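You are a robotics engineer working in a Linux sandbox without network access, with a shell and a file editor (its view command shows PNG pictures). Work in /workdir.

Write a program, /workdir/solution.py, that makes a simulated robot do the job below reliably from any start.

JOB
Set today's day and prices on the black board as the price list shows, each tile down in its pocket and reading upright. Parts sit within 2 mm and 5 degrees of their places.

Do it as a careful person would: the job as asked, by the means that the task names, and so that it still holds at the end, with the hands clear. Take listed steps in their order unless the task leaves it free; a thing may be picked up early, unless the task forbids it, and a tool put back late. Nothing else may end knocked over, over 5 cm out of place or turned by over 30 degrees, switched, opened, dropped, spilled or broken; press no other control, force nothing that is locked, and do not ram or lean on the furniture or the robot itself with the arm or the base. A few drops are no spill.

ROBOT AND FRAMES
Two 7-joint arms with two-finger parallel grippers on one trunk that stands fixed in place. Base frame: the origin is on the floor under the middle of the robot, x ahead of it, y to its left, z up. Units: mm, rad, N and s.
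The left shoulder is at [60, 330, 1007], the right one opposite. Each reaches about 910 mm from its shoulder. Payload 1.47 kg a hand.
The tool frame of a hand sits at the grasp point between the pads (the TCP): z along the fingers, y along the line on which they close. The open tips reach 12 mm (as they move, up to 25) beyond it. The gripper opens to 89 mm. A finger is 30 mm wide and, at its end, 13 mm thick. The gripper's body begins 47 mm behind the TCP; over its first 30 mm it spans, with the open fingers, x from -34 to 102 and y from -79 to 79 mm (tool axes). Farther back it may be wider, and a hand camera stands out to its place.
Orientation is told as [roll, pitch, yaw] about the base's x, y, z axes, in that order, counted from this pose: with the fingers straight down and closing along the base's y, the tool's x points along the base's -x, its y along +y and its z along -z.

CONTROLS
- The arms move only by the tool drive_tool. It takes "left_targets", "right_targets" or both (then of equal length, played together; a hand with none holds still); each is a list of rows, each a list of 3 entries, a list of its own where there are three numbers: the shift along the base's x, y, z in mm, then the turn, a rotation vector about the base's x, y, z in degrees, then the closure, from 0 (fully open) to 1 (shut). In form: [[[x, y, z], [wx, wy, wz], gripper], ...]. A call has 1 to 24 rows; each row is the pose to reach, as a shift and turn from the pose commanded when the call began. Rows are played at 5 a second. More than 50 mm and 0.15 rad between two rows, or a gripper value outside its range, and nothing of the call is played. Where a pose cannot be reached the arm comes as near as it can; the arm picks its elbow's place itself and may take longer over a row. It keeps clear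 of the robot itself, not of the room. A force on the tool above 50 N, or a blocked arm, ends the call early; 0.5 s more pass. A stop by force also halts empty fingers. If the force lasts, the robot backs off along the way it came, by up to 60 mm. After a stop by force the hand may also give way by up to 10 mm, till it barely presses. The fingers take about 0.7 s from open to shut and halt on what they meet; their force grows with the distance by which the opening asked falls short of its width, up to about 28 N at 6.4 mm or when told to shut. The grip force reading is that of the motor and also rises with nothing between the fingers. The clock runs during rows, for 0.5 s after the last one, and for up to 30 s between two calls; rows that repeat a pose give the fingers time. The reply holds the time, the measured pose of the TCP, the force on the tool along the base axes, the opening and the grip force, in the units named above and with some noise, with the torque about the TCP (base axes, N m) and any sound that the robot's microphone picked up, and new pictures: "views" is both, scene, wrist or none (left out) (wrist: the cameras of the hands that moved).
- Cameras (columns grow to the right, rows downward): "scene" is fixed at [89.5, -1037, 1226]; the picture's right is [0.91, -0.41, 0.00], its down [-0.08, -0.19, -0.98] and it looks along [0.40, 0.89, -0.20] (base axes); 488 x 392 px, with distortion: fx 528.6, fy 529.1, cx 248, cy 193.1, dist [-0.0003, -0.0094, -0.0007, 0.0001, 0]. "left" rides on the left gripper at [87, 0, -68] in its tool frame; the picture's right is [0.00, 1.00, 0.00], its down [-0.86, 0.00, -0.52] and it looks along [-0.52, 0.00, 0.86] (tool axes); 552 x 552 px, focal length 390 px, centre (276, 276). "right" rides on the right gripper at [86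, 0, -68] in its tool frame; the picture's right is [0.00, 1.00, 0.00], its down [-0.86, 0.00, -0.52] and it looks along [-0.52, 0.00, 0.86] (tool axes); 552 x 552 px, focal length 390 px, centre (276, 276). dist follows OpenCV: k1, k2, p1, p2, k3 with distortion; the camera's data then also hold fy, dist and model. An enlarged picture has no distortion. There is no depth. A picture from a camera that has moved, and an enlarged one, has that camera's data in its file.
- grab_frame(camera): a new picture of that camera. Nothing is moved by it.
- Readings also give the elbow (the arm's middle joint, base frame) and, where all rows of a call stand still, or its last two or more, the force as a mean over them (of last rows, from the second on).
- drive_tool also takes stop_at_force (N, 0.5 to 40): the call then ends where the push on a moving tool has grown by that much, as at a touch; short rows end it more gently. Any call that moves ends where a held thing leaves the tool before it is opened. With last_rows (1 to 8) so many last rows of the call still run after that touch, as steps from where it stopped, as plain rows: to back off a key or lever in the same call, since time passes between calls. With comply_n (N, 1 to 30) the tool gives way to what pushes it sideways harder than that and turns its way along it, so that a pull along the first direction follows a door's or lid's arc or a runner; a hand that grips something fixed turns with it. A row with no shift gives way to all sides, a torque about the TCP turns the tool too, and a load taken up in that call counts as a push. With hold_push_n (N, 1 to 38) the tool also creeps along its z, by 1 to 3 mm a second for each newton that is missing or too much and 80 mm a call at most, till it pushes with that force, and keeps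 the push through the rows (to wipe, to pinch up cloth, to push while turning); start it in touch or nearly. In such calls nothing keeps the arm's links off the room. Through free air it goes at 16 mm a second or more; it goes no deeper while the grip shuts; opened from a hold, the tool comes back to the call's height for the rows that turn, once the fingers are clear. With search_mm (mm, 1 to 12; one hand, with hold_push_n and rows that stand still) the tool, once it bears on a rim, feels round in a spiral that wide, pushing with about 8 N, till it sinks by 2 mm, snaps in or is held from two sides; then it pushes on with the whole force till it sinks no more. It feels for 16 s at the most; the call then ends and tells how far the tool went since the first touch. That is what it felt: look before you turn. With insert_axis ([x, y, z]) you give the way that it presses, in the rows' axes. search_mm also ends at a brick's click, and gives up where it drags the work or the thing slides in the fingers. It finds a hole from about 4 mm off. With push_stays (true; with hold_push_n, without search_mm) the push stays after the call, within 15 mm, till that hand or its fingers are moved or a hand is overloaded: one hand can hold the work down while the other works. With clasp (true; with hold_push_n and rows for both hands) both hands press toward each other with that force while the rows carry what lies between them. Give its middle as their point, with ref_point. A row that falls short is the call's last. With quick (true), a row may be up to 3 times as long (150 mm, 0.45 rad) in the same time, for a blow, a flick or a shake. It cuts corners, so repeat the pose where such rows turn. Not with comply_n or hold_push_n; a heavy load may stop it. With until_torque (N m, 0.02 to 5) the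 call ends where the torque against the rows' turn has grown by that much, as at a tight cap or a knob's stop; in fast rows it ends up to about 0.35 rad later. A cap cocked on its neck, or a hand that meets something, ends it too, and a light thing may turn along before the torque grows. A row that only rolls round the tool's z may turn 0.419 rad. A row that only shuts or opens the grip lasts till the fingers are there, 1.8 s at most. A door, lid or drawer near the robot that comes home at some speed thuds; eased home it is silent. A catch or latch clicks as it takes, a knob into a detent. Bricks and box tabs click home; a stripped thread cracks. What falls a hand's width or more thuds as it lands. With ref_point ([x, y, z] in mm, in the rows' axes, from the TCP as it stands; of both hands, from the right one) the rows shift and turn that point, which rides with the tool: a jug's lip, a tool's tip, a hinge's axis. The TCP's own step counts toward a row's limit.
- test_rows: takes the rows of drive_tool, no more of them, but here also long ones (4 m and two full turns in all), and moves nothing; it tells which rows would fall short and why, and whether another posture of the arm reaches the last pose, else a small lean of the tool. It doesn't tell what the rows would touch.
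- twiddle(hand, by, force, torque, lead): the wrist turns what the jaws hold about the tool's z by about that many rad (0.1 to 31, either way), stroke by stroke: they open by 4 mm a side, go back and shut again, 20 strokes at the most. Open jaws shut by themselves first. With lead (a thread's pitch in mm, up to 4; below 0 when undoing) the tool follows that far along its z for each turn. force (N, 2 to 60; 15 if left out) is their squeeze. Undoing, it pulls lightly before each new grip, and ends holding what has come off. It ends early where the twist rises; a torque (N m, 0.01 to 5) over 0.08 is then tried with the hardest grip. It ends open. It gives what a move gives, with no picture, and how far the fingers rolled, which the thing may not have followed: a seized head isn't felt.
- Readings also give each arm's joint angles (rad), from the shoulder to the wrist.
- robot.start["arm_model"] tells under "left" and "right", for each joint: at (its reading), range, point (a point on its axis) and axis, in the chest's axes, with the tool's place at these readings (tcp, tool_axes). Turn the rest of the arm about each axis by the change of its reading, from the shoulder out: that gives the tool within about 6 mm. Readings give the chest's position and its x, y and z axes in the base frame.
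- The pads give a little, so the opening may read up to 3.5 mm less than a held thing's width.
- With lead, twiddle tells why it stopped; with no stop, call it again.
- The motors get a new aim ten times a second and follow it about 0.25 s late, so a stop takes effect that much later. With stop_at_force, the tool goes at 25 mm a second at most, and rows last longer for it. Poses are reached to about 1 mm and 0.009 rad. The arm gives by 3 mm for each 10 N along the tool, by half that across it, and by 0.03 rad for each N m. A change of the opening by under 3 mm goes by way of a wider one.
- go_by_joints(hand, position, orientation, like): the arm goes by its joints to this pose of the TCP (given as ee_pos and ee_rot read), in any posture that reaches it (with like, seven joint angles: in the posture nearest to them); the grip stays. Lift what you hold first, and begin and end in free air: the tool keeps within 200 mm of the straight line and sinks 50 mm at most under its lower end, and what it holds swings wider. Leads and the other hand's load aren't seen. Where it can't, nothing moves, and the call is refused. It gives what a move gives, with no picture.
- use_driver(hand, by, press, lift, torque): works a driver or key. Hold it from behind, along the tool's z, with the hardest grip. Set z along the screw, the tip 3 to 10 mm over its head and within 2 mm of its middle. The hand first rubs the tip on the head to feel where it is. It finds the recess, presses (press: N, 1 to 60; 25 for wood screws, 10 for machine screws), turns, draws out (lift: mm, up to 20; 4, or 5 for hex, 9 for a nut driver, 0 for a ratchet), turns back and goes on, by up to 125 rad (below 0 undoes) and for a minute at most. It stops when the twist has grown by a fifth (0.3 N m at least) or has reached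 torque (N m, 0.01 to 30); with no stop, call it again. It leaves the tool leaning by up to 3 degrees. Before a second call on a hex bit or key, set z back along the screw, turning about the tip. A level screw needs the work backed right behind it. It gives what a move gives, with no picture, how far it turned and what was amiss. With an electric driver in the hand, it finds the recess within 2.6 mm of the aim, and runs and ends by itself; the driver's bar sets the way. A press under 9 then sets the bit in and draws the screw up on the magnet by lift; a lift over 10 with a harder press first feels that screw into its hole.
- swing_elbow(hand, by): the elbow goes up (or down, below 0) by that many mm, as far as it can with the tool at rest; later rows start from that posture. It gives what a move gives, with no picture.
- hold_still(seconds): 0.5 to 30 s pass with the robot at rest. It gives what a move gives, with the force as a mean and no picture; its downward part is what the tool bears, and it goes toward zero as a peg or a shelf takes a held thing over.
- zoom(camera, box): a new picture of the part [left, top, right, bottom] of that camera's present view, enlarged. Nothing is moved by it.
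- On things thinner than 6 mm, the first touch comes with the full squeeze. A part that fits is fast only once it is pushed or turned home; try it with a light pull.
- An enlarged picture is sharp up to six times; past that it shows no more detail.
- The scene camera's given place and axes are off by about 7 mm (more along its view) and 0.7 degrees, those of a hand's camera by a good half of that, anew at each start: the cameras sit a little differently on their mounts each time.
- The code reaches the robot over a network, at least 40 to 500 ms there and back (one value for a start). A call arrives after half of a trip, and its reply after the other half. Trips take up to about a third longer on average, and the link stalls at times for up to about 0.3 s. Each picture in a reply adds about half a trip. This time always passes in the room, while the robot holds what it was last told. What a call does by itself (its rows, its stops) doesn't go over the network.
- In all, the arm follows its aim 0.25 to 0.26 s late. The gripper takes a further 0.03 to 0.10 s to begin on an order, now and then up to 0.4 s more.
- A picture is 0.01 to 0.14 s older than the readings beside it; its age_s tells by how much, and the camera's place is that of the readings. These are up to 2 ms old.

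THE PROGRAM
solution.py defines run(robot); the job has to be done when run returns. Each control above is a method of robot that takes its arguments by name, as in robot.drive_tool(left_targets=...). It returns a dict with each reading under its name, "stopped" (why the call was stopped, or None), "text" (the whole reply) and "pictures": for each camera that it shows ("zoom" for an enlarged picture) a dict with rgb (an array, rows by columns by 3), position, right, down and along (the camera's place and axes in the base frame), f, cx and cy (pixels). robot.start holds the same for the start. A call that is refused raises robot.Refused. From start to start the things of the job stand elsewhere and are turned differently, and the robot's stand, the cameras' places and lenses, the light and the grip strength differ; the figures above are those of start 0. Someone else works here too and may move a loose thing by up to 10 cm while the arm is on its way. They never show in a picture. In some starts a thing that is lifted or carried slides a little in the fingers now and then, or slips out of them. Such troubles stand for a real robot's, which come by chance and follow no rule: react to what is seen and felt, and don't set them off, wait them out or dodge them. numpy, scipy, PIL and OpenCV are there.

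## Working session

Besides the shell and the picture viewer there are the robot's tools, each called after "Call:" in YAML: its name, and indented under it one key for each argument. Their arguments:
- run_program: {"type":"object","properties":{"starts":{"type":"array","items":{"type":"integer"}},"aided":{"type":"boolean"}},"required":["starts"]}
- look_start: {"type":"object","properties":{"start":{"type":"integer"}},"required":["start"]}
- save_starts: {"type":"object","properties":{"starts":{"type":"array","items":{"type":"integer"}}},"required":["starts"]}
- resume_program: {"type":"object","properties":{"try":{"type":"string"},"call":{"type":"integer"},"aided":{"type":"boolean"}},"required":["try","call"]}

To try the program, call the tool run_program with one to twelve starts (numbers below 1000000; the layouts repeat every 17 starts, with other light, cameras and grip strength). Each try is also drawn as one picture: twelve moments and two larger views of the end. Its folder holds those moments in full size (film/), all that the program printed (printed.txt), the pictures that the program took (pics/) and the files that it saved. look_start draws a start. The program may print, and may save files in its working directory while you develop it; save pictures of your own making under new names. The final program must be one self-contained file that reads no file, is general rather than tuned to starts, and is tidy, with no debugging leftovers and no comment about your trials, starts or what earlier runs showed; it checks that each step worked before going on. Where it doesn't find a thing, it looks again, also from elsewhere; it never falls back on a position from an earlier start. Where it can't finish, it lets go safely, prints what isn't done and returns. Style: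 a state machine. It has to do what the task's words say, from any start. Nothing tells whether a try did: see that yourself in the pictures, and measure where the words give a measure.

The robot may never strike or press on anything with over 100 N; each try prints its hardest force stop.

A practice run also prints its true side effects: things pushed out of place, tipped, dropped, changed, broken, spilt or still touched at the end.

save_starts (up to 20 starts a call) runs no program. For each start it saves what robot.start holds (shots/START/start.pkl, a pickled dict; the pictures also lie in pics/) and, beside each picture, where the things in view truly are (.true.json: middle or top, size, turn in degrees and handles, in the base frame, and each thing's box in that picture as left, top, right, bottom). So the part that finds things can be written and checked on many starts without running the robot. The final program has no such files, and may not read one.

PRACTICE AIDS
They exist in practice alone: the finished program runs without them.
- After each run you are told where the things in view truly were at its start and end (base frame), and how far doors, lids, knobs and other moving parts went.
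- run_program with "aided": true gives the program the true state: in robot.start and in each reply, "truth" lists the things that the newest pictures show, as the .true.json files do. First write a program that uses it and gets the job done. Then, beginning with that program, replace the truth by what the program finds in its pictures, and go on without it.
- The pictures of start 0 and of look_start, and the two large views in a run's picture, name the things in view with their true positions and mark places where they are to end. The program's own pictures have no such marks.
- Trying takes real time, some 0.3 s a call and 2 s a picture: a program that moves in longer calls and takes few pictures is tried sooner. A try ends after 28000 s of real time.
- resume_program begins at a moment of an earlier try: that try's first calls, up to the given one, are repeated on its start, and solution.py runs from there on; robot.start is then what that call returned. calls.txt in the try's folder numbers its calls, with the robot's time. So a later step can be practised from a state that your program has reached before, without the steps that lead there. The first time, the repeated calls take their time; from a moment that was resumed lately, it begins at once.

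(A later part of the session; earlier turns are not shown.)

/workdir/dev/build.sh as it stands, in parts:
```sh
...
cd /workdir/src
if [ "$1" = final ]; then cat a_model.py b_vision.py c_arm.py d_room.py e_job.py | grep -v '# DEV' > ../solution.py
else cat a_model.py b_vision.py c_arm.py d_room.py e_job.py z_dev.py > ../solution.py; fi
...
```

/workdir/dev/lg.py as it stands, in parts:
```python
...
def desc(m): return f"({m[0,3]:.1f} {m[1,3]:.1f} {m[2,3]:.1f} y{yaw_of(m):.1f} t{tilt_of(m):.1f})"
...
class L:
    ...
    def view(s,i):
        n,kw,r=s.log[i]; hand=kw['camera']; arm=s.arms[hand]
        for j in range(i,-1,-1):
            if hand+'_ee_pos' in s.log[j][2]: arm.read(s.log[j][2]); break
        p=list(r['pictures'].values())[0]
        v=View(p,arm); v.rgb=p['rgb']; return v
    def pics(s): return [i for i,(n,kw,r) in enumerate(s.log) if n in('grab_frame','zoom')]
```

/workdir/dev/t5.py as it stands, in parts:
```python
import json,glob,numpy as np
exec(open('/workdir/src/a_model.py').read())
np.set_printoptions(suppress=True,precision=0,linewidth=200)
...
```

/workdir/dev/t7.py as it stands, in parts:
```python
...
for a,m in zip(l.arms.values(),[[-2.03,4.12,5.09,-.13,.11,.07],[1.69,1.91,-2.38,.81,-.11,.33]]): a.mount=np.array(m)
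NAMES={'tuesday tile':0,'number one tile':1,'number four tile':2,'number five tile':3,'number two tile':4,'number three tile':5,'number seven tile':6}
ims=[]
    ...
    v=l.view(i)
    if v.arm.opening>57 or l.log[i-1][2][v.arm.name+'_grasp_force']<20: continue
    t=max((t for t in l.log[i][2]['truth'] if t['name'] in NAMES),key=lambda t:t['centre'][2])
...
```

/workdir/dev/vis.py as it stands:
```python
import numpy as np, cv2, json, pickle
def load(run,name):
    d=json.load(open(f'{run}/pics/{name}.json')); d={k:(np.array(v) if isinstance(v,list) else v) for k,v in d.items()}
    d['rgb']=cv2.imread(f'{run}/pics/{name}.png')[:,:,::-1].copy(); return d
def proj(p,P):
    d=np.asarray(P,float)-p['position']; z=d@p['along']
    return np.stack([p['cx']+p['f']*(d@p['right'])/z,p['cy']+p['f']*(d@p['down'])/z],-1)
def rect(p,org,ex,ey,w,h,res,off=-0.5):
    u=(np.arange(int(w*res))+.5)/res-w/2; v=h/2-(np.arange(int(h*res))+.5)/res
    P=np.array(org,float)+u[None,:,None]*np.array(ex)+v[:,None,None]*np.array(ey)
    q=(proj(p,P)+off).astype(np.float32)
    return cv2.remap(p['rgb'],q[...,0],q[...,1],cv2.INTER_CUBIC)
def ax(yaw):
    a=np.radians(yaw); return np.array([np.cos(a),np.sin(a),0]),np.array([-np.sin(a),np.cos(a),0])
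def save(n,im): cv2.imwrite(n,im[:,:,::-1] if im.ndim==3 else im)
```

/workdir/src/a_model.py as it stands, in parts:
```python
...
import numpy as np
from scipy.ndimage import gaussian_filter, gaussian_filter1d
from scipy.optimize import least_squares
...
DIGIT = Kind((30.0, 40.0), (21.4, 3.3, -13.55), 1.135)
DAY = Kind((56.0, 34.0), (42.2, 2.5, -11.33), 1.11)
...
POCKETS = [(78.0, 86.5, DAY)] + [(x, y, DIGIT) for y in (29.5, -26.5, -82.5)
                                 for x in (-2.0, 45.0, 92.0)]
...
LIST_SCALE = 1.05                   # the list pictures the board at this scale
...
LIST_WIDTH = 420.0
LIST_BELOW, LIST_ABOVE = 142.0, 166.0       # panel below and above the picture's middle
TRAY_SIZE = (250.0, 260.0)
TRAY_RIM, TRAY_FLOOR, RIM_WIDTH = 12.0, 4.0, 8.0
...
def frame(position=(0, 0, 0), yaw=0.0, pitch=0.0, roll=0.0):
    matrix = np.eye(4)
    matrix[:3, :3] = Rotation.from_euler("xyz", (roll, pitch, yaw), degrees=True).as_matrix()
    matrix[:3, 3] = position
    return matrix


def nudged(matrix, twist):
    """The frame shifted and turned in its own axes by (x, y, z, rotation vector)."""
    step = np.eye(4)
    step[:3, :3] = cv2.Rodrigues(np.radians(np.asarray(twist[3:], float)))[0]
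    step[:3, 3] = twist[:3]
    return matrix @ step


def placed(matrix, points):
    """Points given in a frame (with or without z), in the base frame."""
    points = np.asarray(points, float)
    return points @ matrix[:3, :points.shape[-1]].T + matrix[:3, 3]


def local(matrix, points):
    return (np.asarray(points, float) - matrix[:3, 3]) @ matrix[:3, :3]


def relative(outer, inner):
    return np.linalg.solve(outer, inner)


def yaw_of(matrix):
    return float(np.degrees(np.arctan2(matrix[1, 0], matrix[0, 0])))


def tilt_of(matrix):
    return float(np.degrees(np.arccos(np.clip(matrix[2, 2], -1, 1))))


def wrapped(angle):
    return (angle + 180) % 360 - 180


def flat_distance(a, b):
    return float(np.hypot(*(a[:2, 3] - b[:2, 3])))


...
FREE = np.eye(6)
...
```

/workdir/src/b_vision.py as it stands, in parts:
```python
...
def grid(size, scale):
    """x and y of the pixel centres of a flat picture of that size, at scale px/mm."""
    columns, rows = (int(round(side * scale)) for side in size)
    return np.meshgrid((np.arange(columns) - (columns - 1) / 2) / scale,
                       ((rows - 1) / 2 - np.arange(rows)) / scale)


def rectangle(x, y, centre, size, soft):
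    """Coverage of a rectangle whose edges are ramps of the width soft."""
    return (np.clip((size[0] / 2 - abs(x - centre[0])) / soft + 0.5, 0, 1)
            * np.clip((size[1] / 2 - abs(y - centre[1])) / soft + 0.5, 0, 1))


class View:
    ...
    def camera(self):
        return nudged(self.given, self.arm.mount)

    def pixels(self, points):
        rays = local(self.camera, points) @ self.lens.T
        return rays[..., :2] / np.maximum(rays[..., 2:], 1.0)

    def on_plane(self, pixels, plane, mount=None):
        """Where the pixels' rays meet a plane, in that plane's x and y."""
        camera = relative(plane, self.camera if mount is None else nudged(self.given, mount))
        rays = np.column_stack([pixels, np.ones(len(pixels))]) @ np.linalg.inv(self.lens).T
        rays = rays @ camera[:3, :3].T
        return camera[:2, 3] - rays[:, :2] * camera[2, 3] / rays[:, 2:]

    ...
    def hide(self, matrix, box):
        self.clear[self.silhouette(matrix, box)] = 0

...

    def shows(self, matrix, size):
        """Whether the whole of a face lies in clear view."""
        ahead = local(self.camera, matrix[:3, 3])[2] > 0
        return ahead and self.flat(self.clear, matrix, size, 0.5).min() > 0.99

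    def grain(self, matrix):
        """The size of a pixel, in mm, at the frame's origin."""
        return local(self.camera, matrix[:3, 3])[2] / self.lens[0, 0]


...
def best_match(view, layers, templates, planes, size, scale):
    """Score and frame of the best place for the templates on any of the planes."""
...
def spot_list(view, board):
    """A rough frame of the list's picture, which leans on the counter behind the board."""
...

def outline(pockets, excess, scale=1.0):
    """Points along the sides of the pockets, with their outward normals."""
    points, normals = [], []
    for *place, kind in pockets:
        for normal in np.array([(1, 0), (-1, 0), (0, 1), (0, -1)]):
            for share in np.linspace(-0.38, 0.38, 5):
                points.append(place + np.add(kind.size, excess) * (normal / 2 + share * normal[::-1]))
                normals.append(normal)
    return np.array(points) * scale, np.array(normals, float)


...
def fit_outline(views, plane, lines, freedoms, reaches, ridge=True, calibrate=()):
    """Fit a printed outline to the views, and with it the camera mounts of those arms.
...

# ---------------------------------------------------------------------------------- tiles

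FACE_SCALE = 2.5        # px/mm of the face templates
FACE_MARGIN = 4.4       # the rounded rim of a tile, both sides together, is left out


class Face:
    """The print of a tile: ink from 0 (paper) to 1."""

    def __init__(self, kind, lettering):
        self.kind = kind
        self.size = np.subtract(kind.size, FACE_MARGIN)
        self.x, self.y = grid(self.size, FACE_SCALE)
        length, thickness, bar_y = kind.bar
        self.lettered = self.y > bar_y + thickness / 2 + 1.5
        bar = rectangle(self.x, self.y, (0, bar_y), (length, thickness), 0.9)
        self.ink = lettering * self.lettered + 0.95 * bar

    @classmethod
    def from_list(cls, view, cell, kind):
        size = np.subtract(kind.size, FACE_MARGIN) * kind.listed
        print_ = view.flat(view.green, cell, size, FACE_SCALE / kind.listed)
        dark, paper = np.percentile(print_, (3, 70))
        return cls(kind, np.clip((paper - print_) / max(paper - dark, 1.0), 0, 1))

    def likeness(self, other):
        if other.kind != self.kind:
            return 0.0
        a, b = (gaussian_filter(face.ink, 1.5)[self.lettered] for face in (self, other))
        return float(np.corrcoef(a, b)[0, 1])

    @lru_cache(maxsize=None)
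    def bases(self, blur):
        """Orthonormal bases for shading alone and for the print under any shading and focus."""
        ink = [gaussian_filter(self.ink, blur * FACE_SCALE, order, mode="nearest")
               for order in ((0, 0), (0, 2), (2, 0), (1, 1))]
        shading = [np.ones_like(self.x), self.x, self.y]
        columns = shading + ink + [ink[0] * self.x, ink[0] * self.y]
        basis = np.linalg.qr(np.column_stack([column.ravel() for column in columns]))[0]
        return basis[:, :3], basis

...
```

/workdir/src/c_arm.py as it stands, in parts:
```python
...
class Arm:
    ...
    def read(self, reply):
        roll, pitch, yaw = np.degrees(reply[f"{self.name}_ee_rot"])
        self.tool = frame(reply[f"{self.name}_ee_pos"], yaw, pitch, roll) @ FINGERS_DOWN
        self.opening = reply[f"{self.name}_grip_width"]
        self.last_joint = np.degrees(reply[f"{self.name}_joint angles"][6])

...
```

```bash
cd /workdir/src; python3 - <<'EOF'
s=open('b_vision.py').read()
i=s.index('def outline(pockets')
s=s[:i]+'''def spot_tray(view, counter):
    """The frame of a tray's rim that lies in the view, or None."""
    x, y = grid(np.add(TRAY_SIZE, 24), 0.5)
    rim = (rectangle(x, y, (0, 0), np.add(TRAY_SIZE, 2), 2)
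           - rectangle(x, y, (0, 0), np.subtract(TRAY_SIZE, 12), 2))
    edges = gaussian_gradient_magnitude(np.log(view.green + 10), 0.8)
    level = frame((0, 0, counter + TRAY_RIM))
    middle = view.on_plane(view.lens[None, :2, 2], level)[0]
    planes = [level @ frame((*middle, 0), yaw) for yaw in range(0, 180, 2)]
    score, tray = best_match(view, [np.clip(edges * 30, 0, 1)], [rim], planes, (560, 560), 0.5)
    return score, tray


'''+s[i:]
i=s.index('# ---------------------------------------------------------------------------------- tiles')
s=s[:i]+'''# ---------------------------------------------------------------------------------- tiles

FACE_SCALE = 2.5        # px/mm of the face templates
FACE_MARGIN = 4.4       # the rounded rim of a tile, both sides together, is left out
SAME_FACE = 0.09        # unexplained share up to which a tile shows a listed face
ANY_TILE = 0.6          # ... and up to which it is a tile at all


def ink_at(view, matrix, size, zoom=1.0):
    """The dark strokes on a face, against the paper round them, so that shadows drop out."""
    rim = 10
    flat = view.flat(view.green, matrix, (size + 2 * rim / FACE_SCALE) * zoom, FACE_SCALE / zoom)
    paper = cv2.morphologyEx(flat, cv2.MORPH_CLOSE, np.ones((2 * rim + 1, 2 * rim + 1), np.uint8))
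    return ((paper - flat) / (paper + 0.2 * paper.max() + 1))[rim:-rim, rim:-rim]


class Face:
    """The print of a tile, as the list pictures it: ink from 0 (paper) to 1."""

    def __init__(self, view, cell, kind):
        self.kind = kind
        self.size = np.subtract(kind.size, FACE_MARGIN)
        self.x, self.y = grid(self.size, FACE_SCALE)
        length, thickness, bar_y = kind.bar
        self.lettered = self.y > bar_y + thickness / 2 + 1.5
        self.bar = rectangle(self.x, self.y, (0, bar_y), (length, thickness), 0.9)
        ink = ink_at(view, cell, self.size, kind.listed)
        paper, dark = np.percentile(ink, (40, 95))
        self.ink = np.clip((ink - paper) / max(dark - paper, 0.01), 0, 1) * self.lettered + self.bar

    def likeness(self, other):
        if other.kind != self.kind:
            return 0.0
        a, b = (gaussian_filter(face.ink, 1.5)[self.lettered] for face in (self, other))
        return float(np.corrcoef(a, b)[0, 1])

    @lru_cache(maxsize=None)
    def basis(self, blur):
        """An orthonormal basis for the print under uneven glare and in any focus."""
        ink = [gaussian_filter(self.ink, blur * FACE_SCALE, order, mode="nearest")
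               for order in ((0, 0), (0, 2), (2, 0), (1, 1))]
        columns = [np.ones_like(self.x), *ink, ink[0] * self.x, ink[0] * self.y]
        return np.linalg.qr(np.column_stack([column.ravel() for column in columns]))[0]

    def misfit(self, view, matrix, blur):
        """What the print leaves unexplained there; its squares sum to 1 if it explains nothing."""
        ink = cv2.GaussianBlur(ink_at(view, matrix, self.size), (0, 0), blur * FACE_SCALE,
                               borderType=cv2.BORDER_REPLICATE).ravel()
        ink = ink - ink.mean()
        if not ink.any():
            return np.ones_like(ink)
        basis = self.basis(round(float(np.hypot(blur, 0.5 * view.grain(matrix))), 1))
        return (ink - basis @ (basis.T @ ink)) / np.linalg.norm(ink)

    def align(self, view, matrix, freedoms, doubts, blurs=(1.6, 0.6)):
        """Fit the face's frame to a view.  Returns the unexplained share and the frame."""
        values = np.zeros(len(freedoms))
        steps = np.where(abs(freedoms[:, :3]).any(1), 0.3, 1.0)
        for blur in blurs:
            def misfit(at):
                return self.misfit(view, nudged(matrix, at @ freedoms), blur)

            for _ in range(10):
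                gaps = misfit(values)
                slopes = np.column_stack([misfit(values + step) - misfit(values - step)
                                          for step in np.diag(steps)]) / (2 * steps)
                prior = np.diag((gaps @ gaps + 1e-3) / 150 / np.square(doubts))
                change = -np.linalg.solve(slopes.T @ slopes + prior, slopes.T @ gaps + prior @ values)
                values += change / max(1.0, abs(change / steps).max() / 12)
                if abs(change / steps).max() < 0.2:
                    break
        gaps = misfit(values)
        return float(gaps @ gaps), nudged(matrix, values @ freedoms)


@dataclass(eq=False)
class Tile:
    frame: np.ndarray
    kind: Kind
    face: Face              # the listed face that it shows, None if it shows none of them
    misfit: float
    grain: float            # pixel size of the view that it was measured in
    missed: int = 0         # views in a row that should have shown it and did not
    failed: set = field(default_factory=set)    # grips that did not work where it lies

    def update(self, sighting):
        if flat_distance(self.frame, sighting.frame) > 8:
            self.failed = set()
        self.frame, self.face = sighting.frame, sighting.face
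        self.misfit, self.grain = sighting.misfit, sighting.grain


def underlines(view, height):
    """Middle, direction and length of each short red bar, taken to lie at that height."""
    plane = frame((0, 0, height))
    thin = cv2.morphologyEx(cv2.GaussianBlur(view.red, (0, 0), 0.7), cv2.MORPH_TOPHAT,
                            np.ones((25, 25)))
    red = (np.minimum(thin, view.red) > 0.13) & (view.clear > 0)
    count, labels, stats, _ = cv2.connectedComponentsWithStats(red.astype(np.uint8))
    for label in range(1, count):
        if not 12 < stats[label, cv2.CC_STAT_AREA] < 6000:
            continue
        rows, columns = np.nonzero(labels == label)
        points = view.on_plane(np.column_stack([columns, rows]), plane)
        spread, axes = np.linalg.eigh(np.cov(points.T))
        thickness, length = np.sqrt(12 * abs(spread))
        if 14 < length < 60 and thickness < 0.33 * length:
            yield points.mean(0), np.degrees(np.arctan2(axes[1, 1], axes[0, 1])), length


def sight(view, pairs):
    """The tile that results from the best of these pairs of a face and a guessed frame."""
    fits = [(*face.align(view, guess, FREE, (8, 8, 12, 2, 2, 10)), face) for face, guess in pairs]
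    misfit, matrix, face = min(fits, key=lambda fit: fit[0])
    return Tile(matrix, face.kind, face if misfit < SAME_FACE else None, misfit, view.grain(matrix))


def spot_tiles(view, faces, height, expected):
    """The face-up tiles in a view: the expected ones where they lie, others by their bars."""
    tiles = [sight(view, [(tile.face, tile.frame)]) for tile in expected if tile.face]
    tiles = [tile for tile in tiles if tile.face]
    for middle, direction, length in underlines(view, height):
        bars = [view.pixels(placed(tile.frame, (0, tile.kind.bar[2]))) for tile in tiles]
        if bars and np.linalg.norm(view.on_plane(bars, frame((0, 0, height))) - middle, axis=1).min() < 8:
            continue
        kind = min((DIGIT, DAY), key=lambda kind: abs(np.log(length / kind.bar[0])))
        guesses = [frame((*middle, height), direction + turn) @ frame((0, -kind.bar[2], 0))
                   for turn in (0, 180)]
        guesses = [guess for guess in guesses if view.shows(guess, kind)]
        pairs = [(face, guess) for face in faces if face.kind == kind for guess in guesses]
        pairs.sort(key=lambda pair: np.square(pair[0].misfit(view, pair[1], 1.6)).sum())
        if pairs:
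            tile = sight(view, pairs[:3])
            plausible = tile.face or (len(guesses) == 2 and tile.misfit < ANY_TILE)
            if plausible and abs(tile.frame[2, 3] - height) < 45:
                tiles.append(tile)
    return tiles
'''
s=s.replace('''    def shows(self, matrix, size):
        """Whether the whole of a face lies in clear view."""
        ahead = local(self.camera, matrix[:3, 3])[2] > 0
        return ahead and self.flat(self.clear, matrix, size, 0.5).min() > 0.99
''','''    def shows(self, matrix, kind):
        """Whether the print of such a tile would lie in clear view there, and near enough."""
        return bool(0 < self.grain(matrix) < 1.4 and
                    self.flat(self.clear, matrix, np.subtract(kind.size, 3), 0.5).min() > 0.99)
''')
open('b_vision.py','w').write(s)
s=open('a_model.py').read()
s=s.replace('from scipy.ndimage import gaussian_filter, gaussian_filter1d','from scipy.ndimage import gaussian_filter, gaussian_filter1d, gaussian_gradient_magnitude')
open('a_model.py','w').write(s)
EOF
cd ../dev; cat > t10.py <<'EOF'
from lg import *
l=L('007')
board=frame((645.6,113.4,859.6),-87.3)
lines=outline(POCKETS,0.8,LIST_SCALE)
for a,m in zip(l.arms.values(),[[-2.03,4.12,5.09,-.13,.11,.07],[1.69,1.91,-2.38,.81,-.11,.33]]): a.mount=np.array(m)
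v=l.view(9); z=l.view(10)
sheet,share,c=fit_outline([v],spot_list(v,board),lines,FREE,(8,5,2.5),ridge=False)
sheet,share,c=fit_outline([z],sheet,lines,FREE,(2.5,1.5),ridge=False)
cells=[(sheet@frame((LIST_SCALE*x,LIST_SCALE*y,0)),k) for x,y,k in POCKETS]
faces=[Face(z,c,k) for c,k in cells]
print(np.array([[a.likeness(b) for a in faces] for b in faces]))
faces=faces[:7]
NAMES={'tuesday tile':0,'number one tile':1,'number four tile':2,'number five tile':3,'number two tile':4,'number three tile':5,'number seven tile':6}
for i in (33,36,38,43,46,48):
    t0=time.time(); sc,tr=spot_tray(l.view(i),840.3); print('tray',i,round(sc,2),desc(tr),round(time.time()-t0,2))
rows=[];t0=time.time()
for i in l.pics():
    if i<33: continue
    v=l.view(i); T=[t for t in l.log[i][2]['truth'] if 'tile' in t['name']]
    if v.arm.opening<57 and l.log[i-1][2].get(v.arm.name+'_grasp_force',0)>20:
        t=max((t for t in T if t['name'] in NAMES),key=lambda t:t['centre'][2])
        m=frame((*t['centre'][:2],t['centre'][2]+9),t['yaw']); f=faces[NAMES[t['name']]]
        mis,fit=f.align(v,m@frame((2,-2,1)),FREE,(8,8,8,3,3,3))
        print('hand',i,t['name'],t['tilt'],round(mis,3),desc(relative(m,fit))); continue
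    v.hide(sheet,((-LIST_WIDTH/2,LIST_WIDTH/2),(-LIST_BELOW+22,LIST_ABOVE),(-1,0)))
    fr=lambda t:frame((*t['centre'][:2],t['centre'][2]+9),t['yaw'])
    found=spot_tiles(v,faces,862,[]); hit=set()
    for n in found:
        t=min(T,key=lambda t:flat_distance(fr(t),n.frame)); m=fr(t); hit.add(id(t))
        eye=v.camera[:3,3]; ray=n.frame[:3,3]-eye; p=eye+ray*(m[2,3]-eye[2])/ray[2]
        ok=(faces.index(n.face) if n.face else None)==NAMES.get(t['name'])
        e=np.linalg.norm(p-m[:3,3]); dy=wrapped(yaw_of(n.frame)-t['yaw'])
        rows.append((n.face is not None,ok,n.misfit,n.grain,e,n.frame[2,3]-m[2,3],dy,tilt_of(n.frame),t['name'] in NAMES))
        if not ok or e>(2 if n.face else 5): print(' odd',i,t['name'],'face',n.face and faces.index(n.face),round(n.misfit,3),'grain',round(n.grain,2),'err',round(e,1),round(dy))
    for t in T:
        if id(t) not in hit and t['name'] in NAMES and v.shows(fr(t),POCKETS[NAMES[t['name']]][2]):
            s=sight(v,[(faces[NAMES[t['name']]],fr(t)@frame((1,1,0)))]); print(' missed',i,t['name'],round(v.grain(fr(t)),2),'tracked',round(s.misfit,3))
R=np.array(rows,float); print('time',time.time()-t0,len(R))
for nm,sel in (('near',R[:,3]<.6),('far',R[:,3]>=.6)):
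    g=R[sel&(R[:,0]>0)]; print(nm,len(g),'misfit',np.percentile(g[:,2],(50,90,100)).round(3).tolist(),'xy',np.percentile(g[:,4],(50,90,100)),'z',np.percentile(g[:,5],(0,10,50,90,100)),'yaw',g[:,6].std().round(2),'tilt',np.percentile(g[:,7],(50,90,100)))
print('spares',np.sort(R[R[:,8]==0][:,2]).round(2))
EOF
python3 t10.py
```

```text
[[1.   0.   0.   0.   0.   0.   0.   0.   0.   0.  ]
 [0.   1.   0.22 0.34 0.57 0.46 0.51 0.58 0.35 0.21]
 [0.   0.22 1.   0.38 0.31 0.45 0.24 0.31 0.38 1.  ]
 [0.   0.34 0.38 1.   0.45 0.7  0.3  0.45 1.   0.38]
 [0.   0.57 0.31 0.45 1.   0.75 0.63 1.   0.46 0.31]
 [0.   0.46 0.45 0.7  0.75 1.   0.51 0.74 0.71 0.44]
 [0.   0.51 0.24 0.3  0.63 0.51 1.   0.63 0.31 0.24]
 [0.   0.58 0.31 0.45 1.   0.74 0.63 1.   0.46 0.31]
 [0.   0.35 0.38 1.   0.46 0.71 0.31 0.46 1.   0.38]
 [0.   0.21 1.   0.38 0.31 0.44 0.24 0.31 0.38 1.  ]]
tray 33 0.45 (642.7 -198.0 852.3 y90.0 t0.0) 0.46
tray 36 0.25 (894.0 -320.7 852.3 y2.0 t0.0) 0.48
tray 38 0.47 (644.0 -194.4 852.3 y90.0 t0.0) 0.46
tray 43 0.48 (643.8 422.6 852.3 y90.0 t0.0) 0.44
tray 46 0.27 (647.4 425.1 852.3 y90.0 t0.0) 0.46
tray 48 0.48 (644.8 425.0 852.3 y90.0 t0.0) 0.45
 odd 33 friday tile face 0 0.072 grain 0.85 err 23.3 179
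 missed 33 number five tile 0.82 tracked 0.062
 odd 38 number six tile face None 0.148 grain 0.92 err 27.9 -180
 odd 38 friday tile face 0 0.08 grain 0.94 err 23.0 180
 odd 43 number zero tile face None 0.239 grain 0.94 err 27.1 -180
 odd 46 number zero tile face None 0.169 grain 0.84 err 27.3 180
 odd 48 number zero tile face None 0.176 grain 0.92 err 27.7 180
 missed 51 number one tile 0.37 tracked 0.358
 odd 53 number eight tile face None 0.222 grain 0.49 err 26.6 -180
hand 60 number one tile 0 0.049 (0.0 -0.7 0.8 y-0.5 t0.2)
 odd 70 number zero tile face None 0.233 grain 0.55 err 27.9 -177
hand 77 number seven tile 0 0.032 (-0.5 -0.4 1.0 y0.5 t1.1)
hand 92 number five tile 0 0.026 (0.2 -0.5 0.7 y-0.8 t0.4)
hand 114 tuesday tile 0 0.044 (-0.3 -1.0 0.8 y-0.0 t1.2)
hand 132 number four tile 0 0.014 (-1.4 -0.8 0.8 y-0.4 t0.4)
 missed 141 number four tile 0.42 tracked 0.02
hand 150 number four tile 1 0.037 (-0.9 -3.3 -3.6 y-0.3 t3.9)
 odd 164 friday tile face None 0.147 grain 0.57 err 23.5 -179
 odd 166 friday tile face 0 0.069 grain 0.54 err 23.0 180
 odd 168 friday tile face 0 0.063 grain 0.61 err 22.9 180
hand 178 number five tile 1 0.074 (0.5 -0.3 2.0 y0.0 t2.2)
hand 192 number five tile 1 0.038 (-0.3 -0.6 0.8 y0.6 t1.5)
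hand 206 number two tile 0 0.008 (-0.7 0.8 0.2 y-0.1 t2.2)
 missed 215 number two tile 0.39 tracked 0.099
 odd 217 number two tile face None 0.165 grain 0.48 err 27.4 180
hand 224 number two tile 0 0.019 (-0.0 -1.7 -0.2 y-0.3 t0.6)
 missed 229 number four tile 0.33 tracked 0.029
 odd 232 number one tile face None 0.418 grain 0.44 err 36.8 -2
 odd 236 tuesday tile face None 0.58 grain 0.46 err 12.8 -3
 odd 238 number one tile face None 0.413 grain 0.49 err 34.2 1
 odd 240 tuesday tile face None 0.338 grain 0.55 err 81.0 1
hand 250 number five tile 0 0.017 (-0.6 -0.2 1.0 y-0.1 t0.5)
 odd 255 number five tile face None 0.181 grain 0.41 err 27.5 179
 odd 259 number zero tile face None 0.194 grain 0.86 err 27.0 180
 odd 261 number zero tile face None 0.214 grain 0.72 err 28.0 -180
 odd 263 number zero tile face None 0.155 grain 0.72 err 27.8 -180
 odd 272 tuesday tile face None 0.478 grain 0.77 err 80.0 -89
 odd 272 number six tile face None 0.171 grain 0.75 err 28.0 -180
 odd 272 friday tile face 0 0.085 grain 0.77 err 23.1 180
 odd 274 number six tile face None 0.162 grain 0.77 err 27.0 180
 odd 274 friday tile face 0 0.081 grain 0.79 err 22.0 180
 odd 276 number three tile face None 0.33 grain 0.68 err 193.1 88
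 odd 280 number two tile face 4 0.017 grain 1.08 err 2.3 -1
 odd 280 number two tile face None 0.348 grain 0.92 err 299.2 -152
 odd 284 number five tile face None 0.226 grain 0.44 err 26.5 179
hand 290 number five tile 0 0.08 (-1.0 -0.3 1.0 y-0.5 t1.1)
 missed 300 number four tile 0.31 tracked 0.247
hand 306 number seven tile 0 0.006 (-0.3 -0.8 0.2 y-0.0 t0.4)
 missed 312 number four tile 0.31 tracked 0.243
hand 322 number three tile 1 0.041 (-0.6 -1.1 0.5 y-0.2 t3.1)
 odd 334 friday tile face None 0.094 grain 0.76 err 23.0 180
 odd 338 number six tile face None 0.168 grain 0.76 err 27.3 180
 odd 338 friday tile face 0 0.088 grain 0.77 err 22.5 180
 odd 351 number zero tile face None 0.208 grain 0.73 err 27.7 180
 odd 353 number zero tile face None 0.193 grain 0.6 err 27.7 -179
 odd 357 number zero tile face None 0.186 grain 0.71 err 28.4 -180
time 127.13252305984497 201
near 82 misfit [0.005, 0.012, 0.069] xy [ 0.77  1.37 22.97] z [-3.28 -0.82  0.49  1.27  2.  ] yaw 19.79 tilt [0.89 2.08 7.91]
far 82 misfit [0.006, 0.024, 0.088] xy [ 0.69  1.52 23.33] z [-9.64 -1.82  0.13  1.88  8.97] yaw 46.87 tilt [1.26 2.78 4.97]
spares [0.06 0.07 0.07 0.08 0.08 0.09 0.09 0.09 0.15 0.15 0.15 0.16 0.17 0.17 0.17 0.17 0.17 0.17 0.18 0.19 0.19 0.19 0.21 0.21 0.21 0.22 0.22 0.22 0.22 0.22 0.22 0.23 0.24 0.25]
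```

```bash
cd /workdir/src; python3 - <<'EOF'
s=open('b_vision.py').read()
i=s.index('    @lru_cache(maxsize=None)\n    def basis'); j=s.index('@dataclass(eq=False)')
s=s[:i]+'''    @lru_cache(maxsize=None)
    def blurred(self, blur):
        """An orthonormal basis for the print in any focus near that one, and its gradient."""
        ink, down, right, *curved = (
            gaussian_filter(self.ink, blur * FACE_SCALE, order, mode="nearest").ravel()
            for order in ((0, 0), (1, 0), (0, 1), (0, 2), (2, 0), (1, 1)))
        basis = np.linalg.qr(np.column_stack([np.ones_like(ink), ink, *curved]))[0]
        return basis, np.column_stack([right, -down]) * FACE_SCALE / np.linalg.norm(ink - ink.mean())

    def misfit(self, view, matrix, blur):
        """What the print leaves unexplained there; its squares sum to 1 if it explains nothing."""
        ink = cv2.GaussianBlur(ink_at(view, matrix, self.size), (0, 0), blur * FACE_SCALE,
                               borderType=cv2.BORDER_REPLICATE).ravel()
        ink = ink - ink.mean()
        if ink @ self.ink.ravel() <= 0:
            return np.full(len(ink), len(ink) ** -0.5)
        basis, _ = self.blurred(round(float(np.hypot(blur, 0.5 * view.grain(matrix))), 1))
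        return (ink - basis @ (basis.T @ ink)) / np.linalg.norm(ink)

    def align(self, view, matrix, freedoms, doubts, blurs=(1.6, 0.6)):
        """Fit the face's frame to a view.  Returns the unexplained share and the frame."""
        points = np.column_stack([self.x.ravel(), self.y.ravel(), np.zeros(self.x.size)])
        rays = points - local(matrix, view.camera[:3, 3])
        moves = freedoms[:, None, :3] + np.cross(np.radians(freedoms[:, None, 3:]), points)
        drifts = moves[..., :2] - moves[..., 2:] * rays[:, :2] / rays[:, 2:]
        values = np.zeros(len(freedoms))
        for blur in blurs:
            basis, gradient = self.blurred(round(float(np.hypot(blur, 0.5 * view.grain(matrix))), 1))
            slopes = (drifts * gradient).sum(2).T
            slopes -= basis @ (basis.T @ slopes)
            for _ in range(15):
                gaps = self.misfit(view, nudged(matrix, values @ freedoms), blur)
                prior = np.diag((gaps @ gaps + 1e-3) / 100 / np.square(doubts))
                change = -np.linalg.solve(slopes.T @ slopes + prior, slopes.T @ gaps + prior @ values)
                values += change
                if abs(change).max() < 0.05:
                    break
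        return float(gaps @ gaps), nudged(matrix, values @ freedoms)


'''+s[j:]
open('b_vision.py','w').write(s)
EOF
cd ../dev; python3 t10.py | tail -n +17; nproc
```

```text
 missed 33 number five tile 0.82 tracked 0.493
 missed 51 number one tile 0.37 tracked 0.866
hand 60 number one tile 0 0.132 (-0.3 -0.6 1.0 y-0.1 t1.2)
 odd 68 number seven tile face None 0.185 grain 0.4 err 0.7 0
hand 77 number seven tile 0 0.152 (-0.6 -0.4 1.0 y0.8 t1.7)
hand 92 number five tile 0 0.072 (0.2 -0.5 0.7 y-0.9 t0.5)
hand 114 tuesday tile 0 0.044 (-0.3 -1.1 0.5 y-0.1 t0.8)
 odd 126 number four tile face None 0.322 grain 0.42 err 1.5 0
hand 132 number four tile 0 0.02 (-1.4 -0.8 0.8 y-0.2 t0.2)
 missed 141 number four tile 0.42 tracked 0.183
hand 150 number four tile 1 0.053 (-0.9 -1.4 -0.1 y-0.3 t0.6)
hand 178 number five tile 1 0.154 (0.1 -0.2 1.3 y-0.7 t1.2)
hand 192 number five tile 1 0.102 (-0.3 -0.6 0.7 y-0.0 t1.1)
hand 206 number two tile 0 0.021 (-0.6 0.9 0.2 y0.2 t1.4)
 missed 215 number two tile 0.39 tracked 0.319
hand 224 number two tile 0 0.027 (-0.1 -1.5 0.0 y-0.4 t0.5)
 missed 229 number four tile 0.33 tracked 0.191
 missed 236 tuesday tile 0.45 tracked 0.138
hand 250 number five tile 0 0.047 (-0.5 -0.2 1.1 y-0.3 t0.9)
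 odd 280 number two tile face 4 0.023 grain 1.1 err 2.3 -1
 missed 284 number five tile 0.38 tracked 0.12
hand 290 number five tile 0 0.192 (-0.9 -0.3 0.9 y0.1 t0.9)
 missed 300 number four tile 0.31 tracked 0.381
hand 306 number seven tile 0 0.01 (-0.2 -1.0 0.1 y-0.1 t0.3)
 missed 312 number four tile 0.31 tracked 0.451
hand 322 number three tile 1 0.101 (-0.9 -1.1 1.7 y-0.6 t1.4)
time 23.500888347625732 193
near 81 misfit [0.008, 0.019, 0.073] xy [0.78 1.34 1.67] z [-1.21 -0.46  0.51  1.24  2.31] yaw 0.36 tilt [1.06 2.14 3.26]
far 76 misfit [0.009, 0.023, 0.08] xy [0.6  1.29 2.32] z [-5.92 -1.49  0.2   1.45  2.21] yaw 0.36 tilt [1.15 2.56 3.52]
spares [0.17 0.17 0.17 0.17 0.17 0.18 0.18 0.22 0.22 0.22 0.22 0.23 0.23 0.23 0.25 0.34 0.36 0.37 0.37 0.38 0.38 0.39 0.39 0.4  0.41 0.5  0.5  0.52 0.53 0.53 0.54 0.54 0.54 0.55]
2
```

```bash
cd /workdir/dev; cat > t11.py <<'EOF'
exec(open('t10.py').read().split("for i in (33")[0].replace('print(np','(np'))
cases=[(33,'five'),(51,'one'),(60,'one'),(68,'seven'),(77,'seven'),(126,'four'),(141,'four'),(178,'five'),(215,'two'),(229,'four'),(284,'five'),(290,'five'),(300,'four'),(312,'four'),(322,'three')]
A=[];B=[]
for i,nm in cases:
    v=l.view(i); fr=lambda t:frame((*t['centre'][:2],t['centre'][2]+9.5),t['yaw'])
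    T=[t for t in l.log[i][2]['truth'] if nm+' tile' in t['name'] and v.shows(fr(t),DIGIT)] or [t for t in l.log[i][2]['truth'] if nm+' tile' in t['name'] and t['centre'][2]>880]
    f=faces[NAMES[T[0]['name']]]
    mis,m=max((f.align(v,fr(t),FREE,(2,2,2,1,1,2)) for t in T),key=lambda x:x[0])
    A.append(cv2.resize(v.flat(v.green,m,(36,46),3.4),(122,156))); k=ink_at(v,m,f.size); B.append(cv2.copyMakeBorder(cv2.resize(k/k.max()*255,(88,122)),17,17,17,17,0,value=128)); print(i,round(mis,3),end='; ')
save('m.png',np.vstack([np.hstack(A),np.hstack(B)]).clip(0,255).astype(np.uint8))
EOF
python3 t11.py
```

```text
33 0.493; 51 0.65; 60 0.131; 68 0.185; 77 0.151; 126 0.321; 141 0.184; 178 0.153; 215 0.321; 229 0.197; 284 0.12; 290 0.194; 300 0.396; 312 0.463; 322 0.102; 
```

View /workdir/dev/m.png

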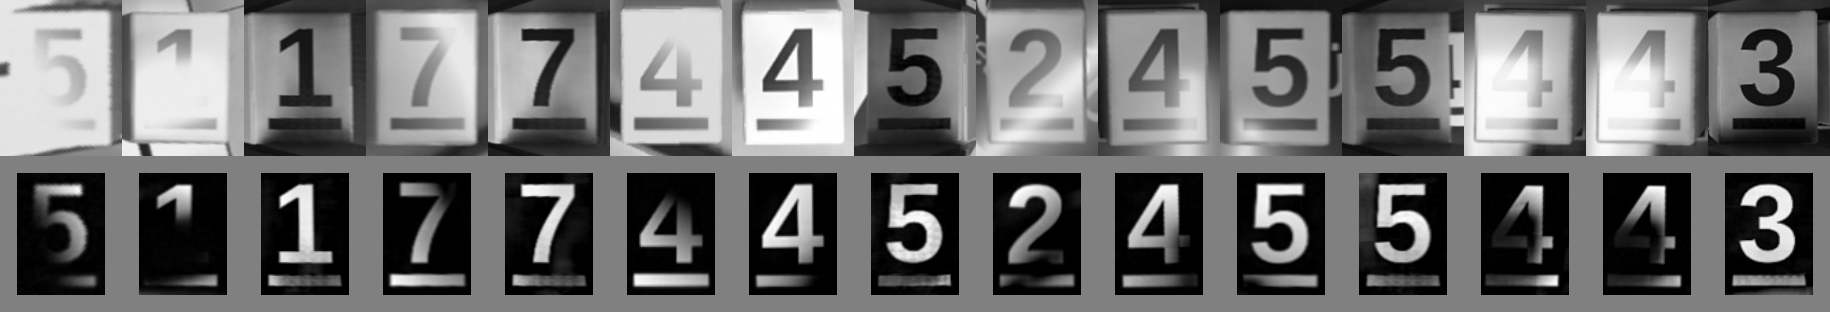

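```bash
cd /workdir/dev; cat > t12.py <<'EOF'
exec(open('t10.py').read().split("for i in (33")[0].replace('print(np','(np'))
fr=lambda t:frame((*t['centre'][:2],t['centre'][2]+9.5),t['yaw'])
C=[]
for i in l.pics():
    if i<33: continue
    v=l.view(i); v.hide(sheet,((-LIST_WIDTH/2,LIST_WIDTH/2),(-LIST_BELOW+22,LIST_ABOVE),(-1,0)))
    held=v.arm.opening<57 and l.log[i-1][2].get(v.arm.name+'_grasp_force',0)>20
    for t in l.log[i][2]['truth']:
        if 'tile' in t['name']:
            k=DAY if 'day' in t['name'] else DIGIT
            if (t['centre'][2]>880 if held else v.shows(fr(t),k)): C.append((v,t,k,held))
print(len(C))
for R,floor,c in ((0,1,.2),(8,.3,.2),(12,.3,.2),(12,.2,.2),(12,.12,.2),(16,.2,.2),(12,.2,.05),(8,.2,.05)):
    def ink_at(view, matrix, size, zoom=1.0):
        rim = 10
        flat = view.flat(view.green, matrix, (size + 2 * rim / FACE_SCALE) * zoom, FACE_SCALE / zoom)
        paper = cv2.morphologyEx(flat, cv2.MORPH_CLOSE, np.ones((2 * rim + 1, 2 * rim + 1), np.uint8))
        ink=((paper - flat) / (paper + c * paper.max() + 1))[rim:-rim, rim:-rim]
        if R==0: return ink
        strength=cv2.blur(cv2.dilate(ink,np.ones((2*R+1,2*R+1),np.uint8)),(R+1,R+1))
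        return ink/(np.maximum(strength,floor*strength.max())+1e-3)
    faces=[Face(z,c_,k) for c_,k in cells][:7]
    good=[];hand=[];bad=[];flip=[];err=[]
    for v,t,k,held in C:
        if t['name'] in NAMES:
            mis,m=faces[NAMES[t['name']]].align(v,fr(t)@frame((1,1,0)),FREE,(8,8,12,2,2,10)); (hand if held else good).append(mis); err.append(m[2,3]-fr(t)[2,3])
        else:
            bad.append(min(f.align(v,fr(t),FREE,(8,8,12,2,2,10))[0] for f in faces if f.kind==k))
            flip.append(min(f.align(v,fr(t)@frame((0,2*k.bar[2],0),180),FREE,(8,8,12,2,2,10))[0] for f in faces if f.kind==k)-bad[-1])
    print(R,floor,c,'good',np.percentile(good,(50,90,95,98)).round(3).tolist(),'hand',np.percentile(hand,(50,90,100)).round(3).tolist(),'spare',np.percentile(bad,(0,10,50,100)).round(3).tolist(),'flip',np.percentile(flip,(0,10)).round(2),'z',np.percentile(err,(10,50,90)))
EOF
python3 t12.py
```

```text
220
0 1 0.2 good [0.009, 0.036, 0.17, 0.362] hand [0.062, 0.153, 0.192] spare [0.171, 0.174, 0.359, 0.701] flip [0.04 0.05] z [-1.5   0.04  1.07]
8 0.3 0.2 good [0.009, 0.036, 0.17, 0.362] hand [0.062, 0.153, 0.192] spare [0.171, 0.174, 0.359, 0.701] flip [0.04 0.05] z [-1.5   0.04  1.07]
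12 0.3 0.2 good [0.009, 0.036, 0.17, 0.362] hand [0.062, 0.153, 0.192] spare [0.171, 0.174, 0.359, 0.701] flip [0.04 0.05] z [-1.5   0.04  1.07]
12 0.2 0.2 good [0.009, 0.036, 0.17, 0.362] hand [0.062, 0.153, 0.192] spare [0.171, 0.174, 0.359, 0.701] flip [0.04 0.05] z [-1.5   0.04  1.07]
12 0.12 0.2 good [0.009, 0.036, 0.17, 0.362] hand [0.062, 0.153, 0.192] spare [0.171, 0.174, 0.359, 0.701] flip [0.04 0.05] z [-1.5   0.04  1.07]
16 0.2 0.2 good [0.009, 0.036, 0.17, 0.362] hand [0.062, 0.153, 0.192] spare [0.171, 0.174, 0.359, 0.701] flip [0.04 0.05] z [-1.5   0.04  1.07]
12 0.2 0.05 good [0.009, 0.036, 0.17, 0.362] hand [0.062, 0.153, 0.192] spare [0.171, 0.174, 0.359, 0.701] flip [0.04 0.05] z [-1.5   0.04  1.07]
8 0.2 0.05 good [0.009, 0.036, 0.17, 0.362] hand [0.062, 0.153, 0.192] spare [0.171, 0.174, 0.359, 0.701] flip [0.04 0.05] z [-1.5   0.04  1.07]
```

```bash
cd /workdir/dev; sed -i 's/^    faces=\[Face(z,c_/    import lg; lg.ink_at=ink_at\n&/' t12.py; python3 t12.py
```

```text
220
0 1 0.2 good [0.009, 0.036, 0.17, 0.362] hand [0.062, 0.153, 0.192] spare [0.171, 0.174, 0.359, 0.701] flip [0.04 0.05] z [-1.5   0.04  1.07]
8 0.3 0.2 good [0.006, 0.019, 0.075, 0.202] hand [0.048, 0.112, 0.161] spare [0.169, 0.172, 0.366, 0.639] flip [0.01 0.07] z [-1.42  0.08  1.12]
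12 0.3 0.2 good [0.006, 0.017, 0.084, 0.227] hand [0.051, 0.081, 0.107] spare [0.165, 0.17, 0.361, 0.658] flip [-0.01  0.05] z [-1.32  0.16  1.3 ]
12 0.2 0.2 good [0.006, 0.018, 0.085, 0.227] hand [0.051, 0.089, 0.107] spare [0.165, 0.17, 0.361, 0.655] flip [-0.03  0.04] z [-1.32  0.17  1.28]
12 0.12 0.2 good [0.006, 0.02, 0.086, 0.23] hand [0.051, 0.099, 0.117] spare [0.165, 0.17, 0.361, 0.696] flip [-0.05  0.02] z [-1.32  0.17  1.22]
16 0.2 0.2 good [0.006, 0.021, 0.101, 0.255] hand [0.053, 0.105, 0.121] spare [0.166, 0.17, 0.36, 0.69] flip [-0.05  0.02] z [-1.3   0.16  1.28]
12 0.2 0.05 good [0.006, 0.018, 0.087, 0.227] hand [0.046, 0.08, 0.096] spare [0.165, 0.169, 0.361, 0.655] flip [-0.03  0.04] z [-1.32  0.17  1.28]
8 0.2 0.05 good [0.008, 0.024, 0.075, 0.193] hand [0.062, 0.142, 0.158] spare [0.171, 0.174, 0.369, 0.647] flip [-0.01  0.08] z [-1.37  0.12  1.17]
```

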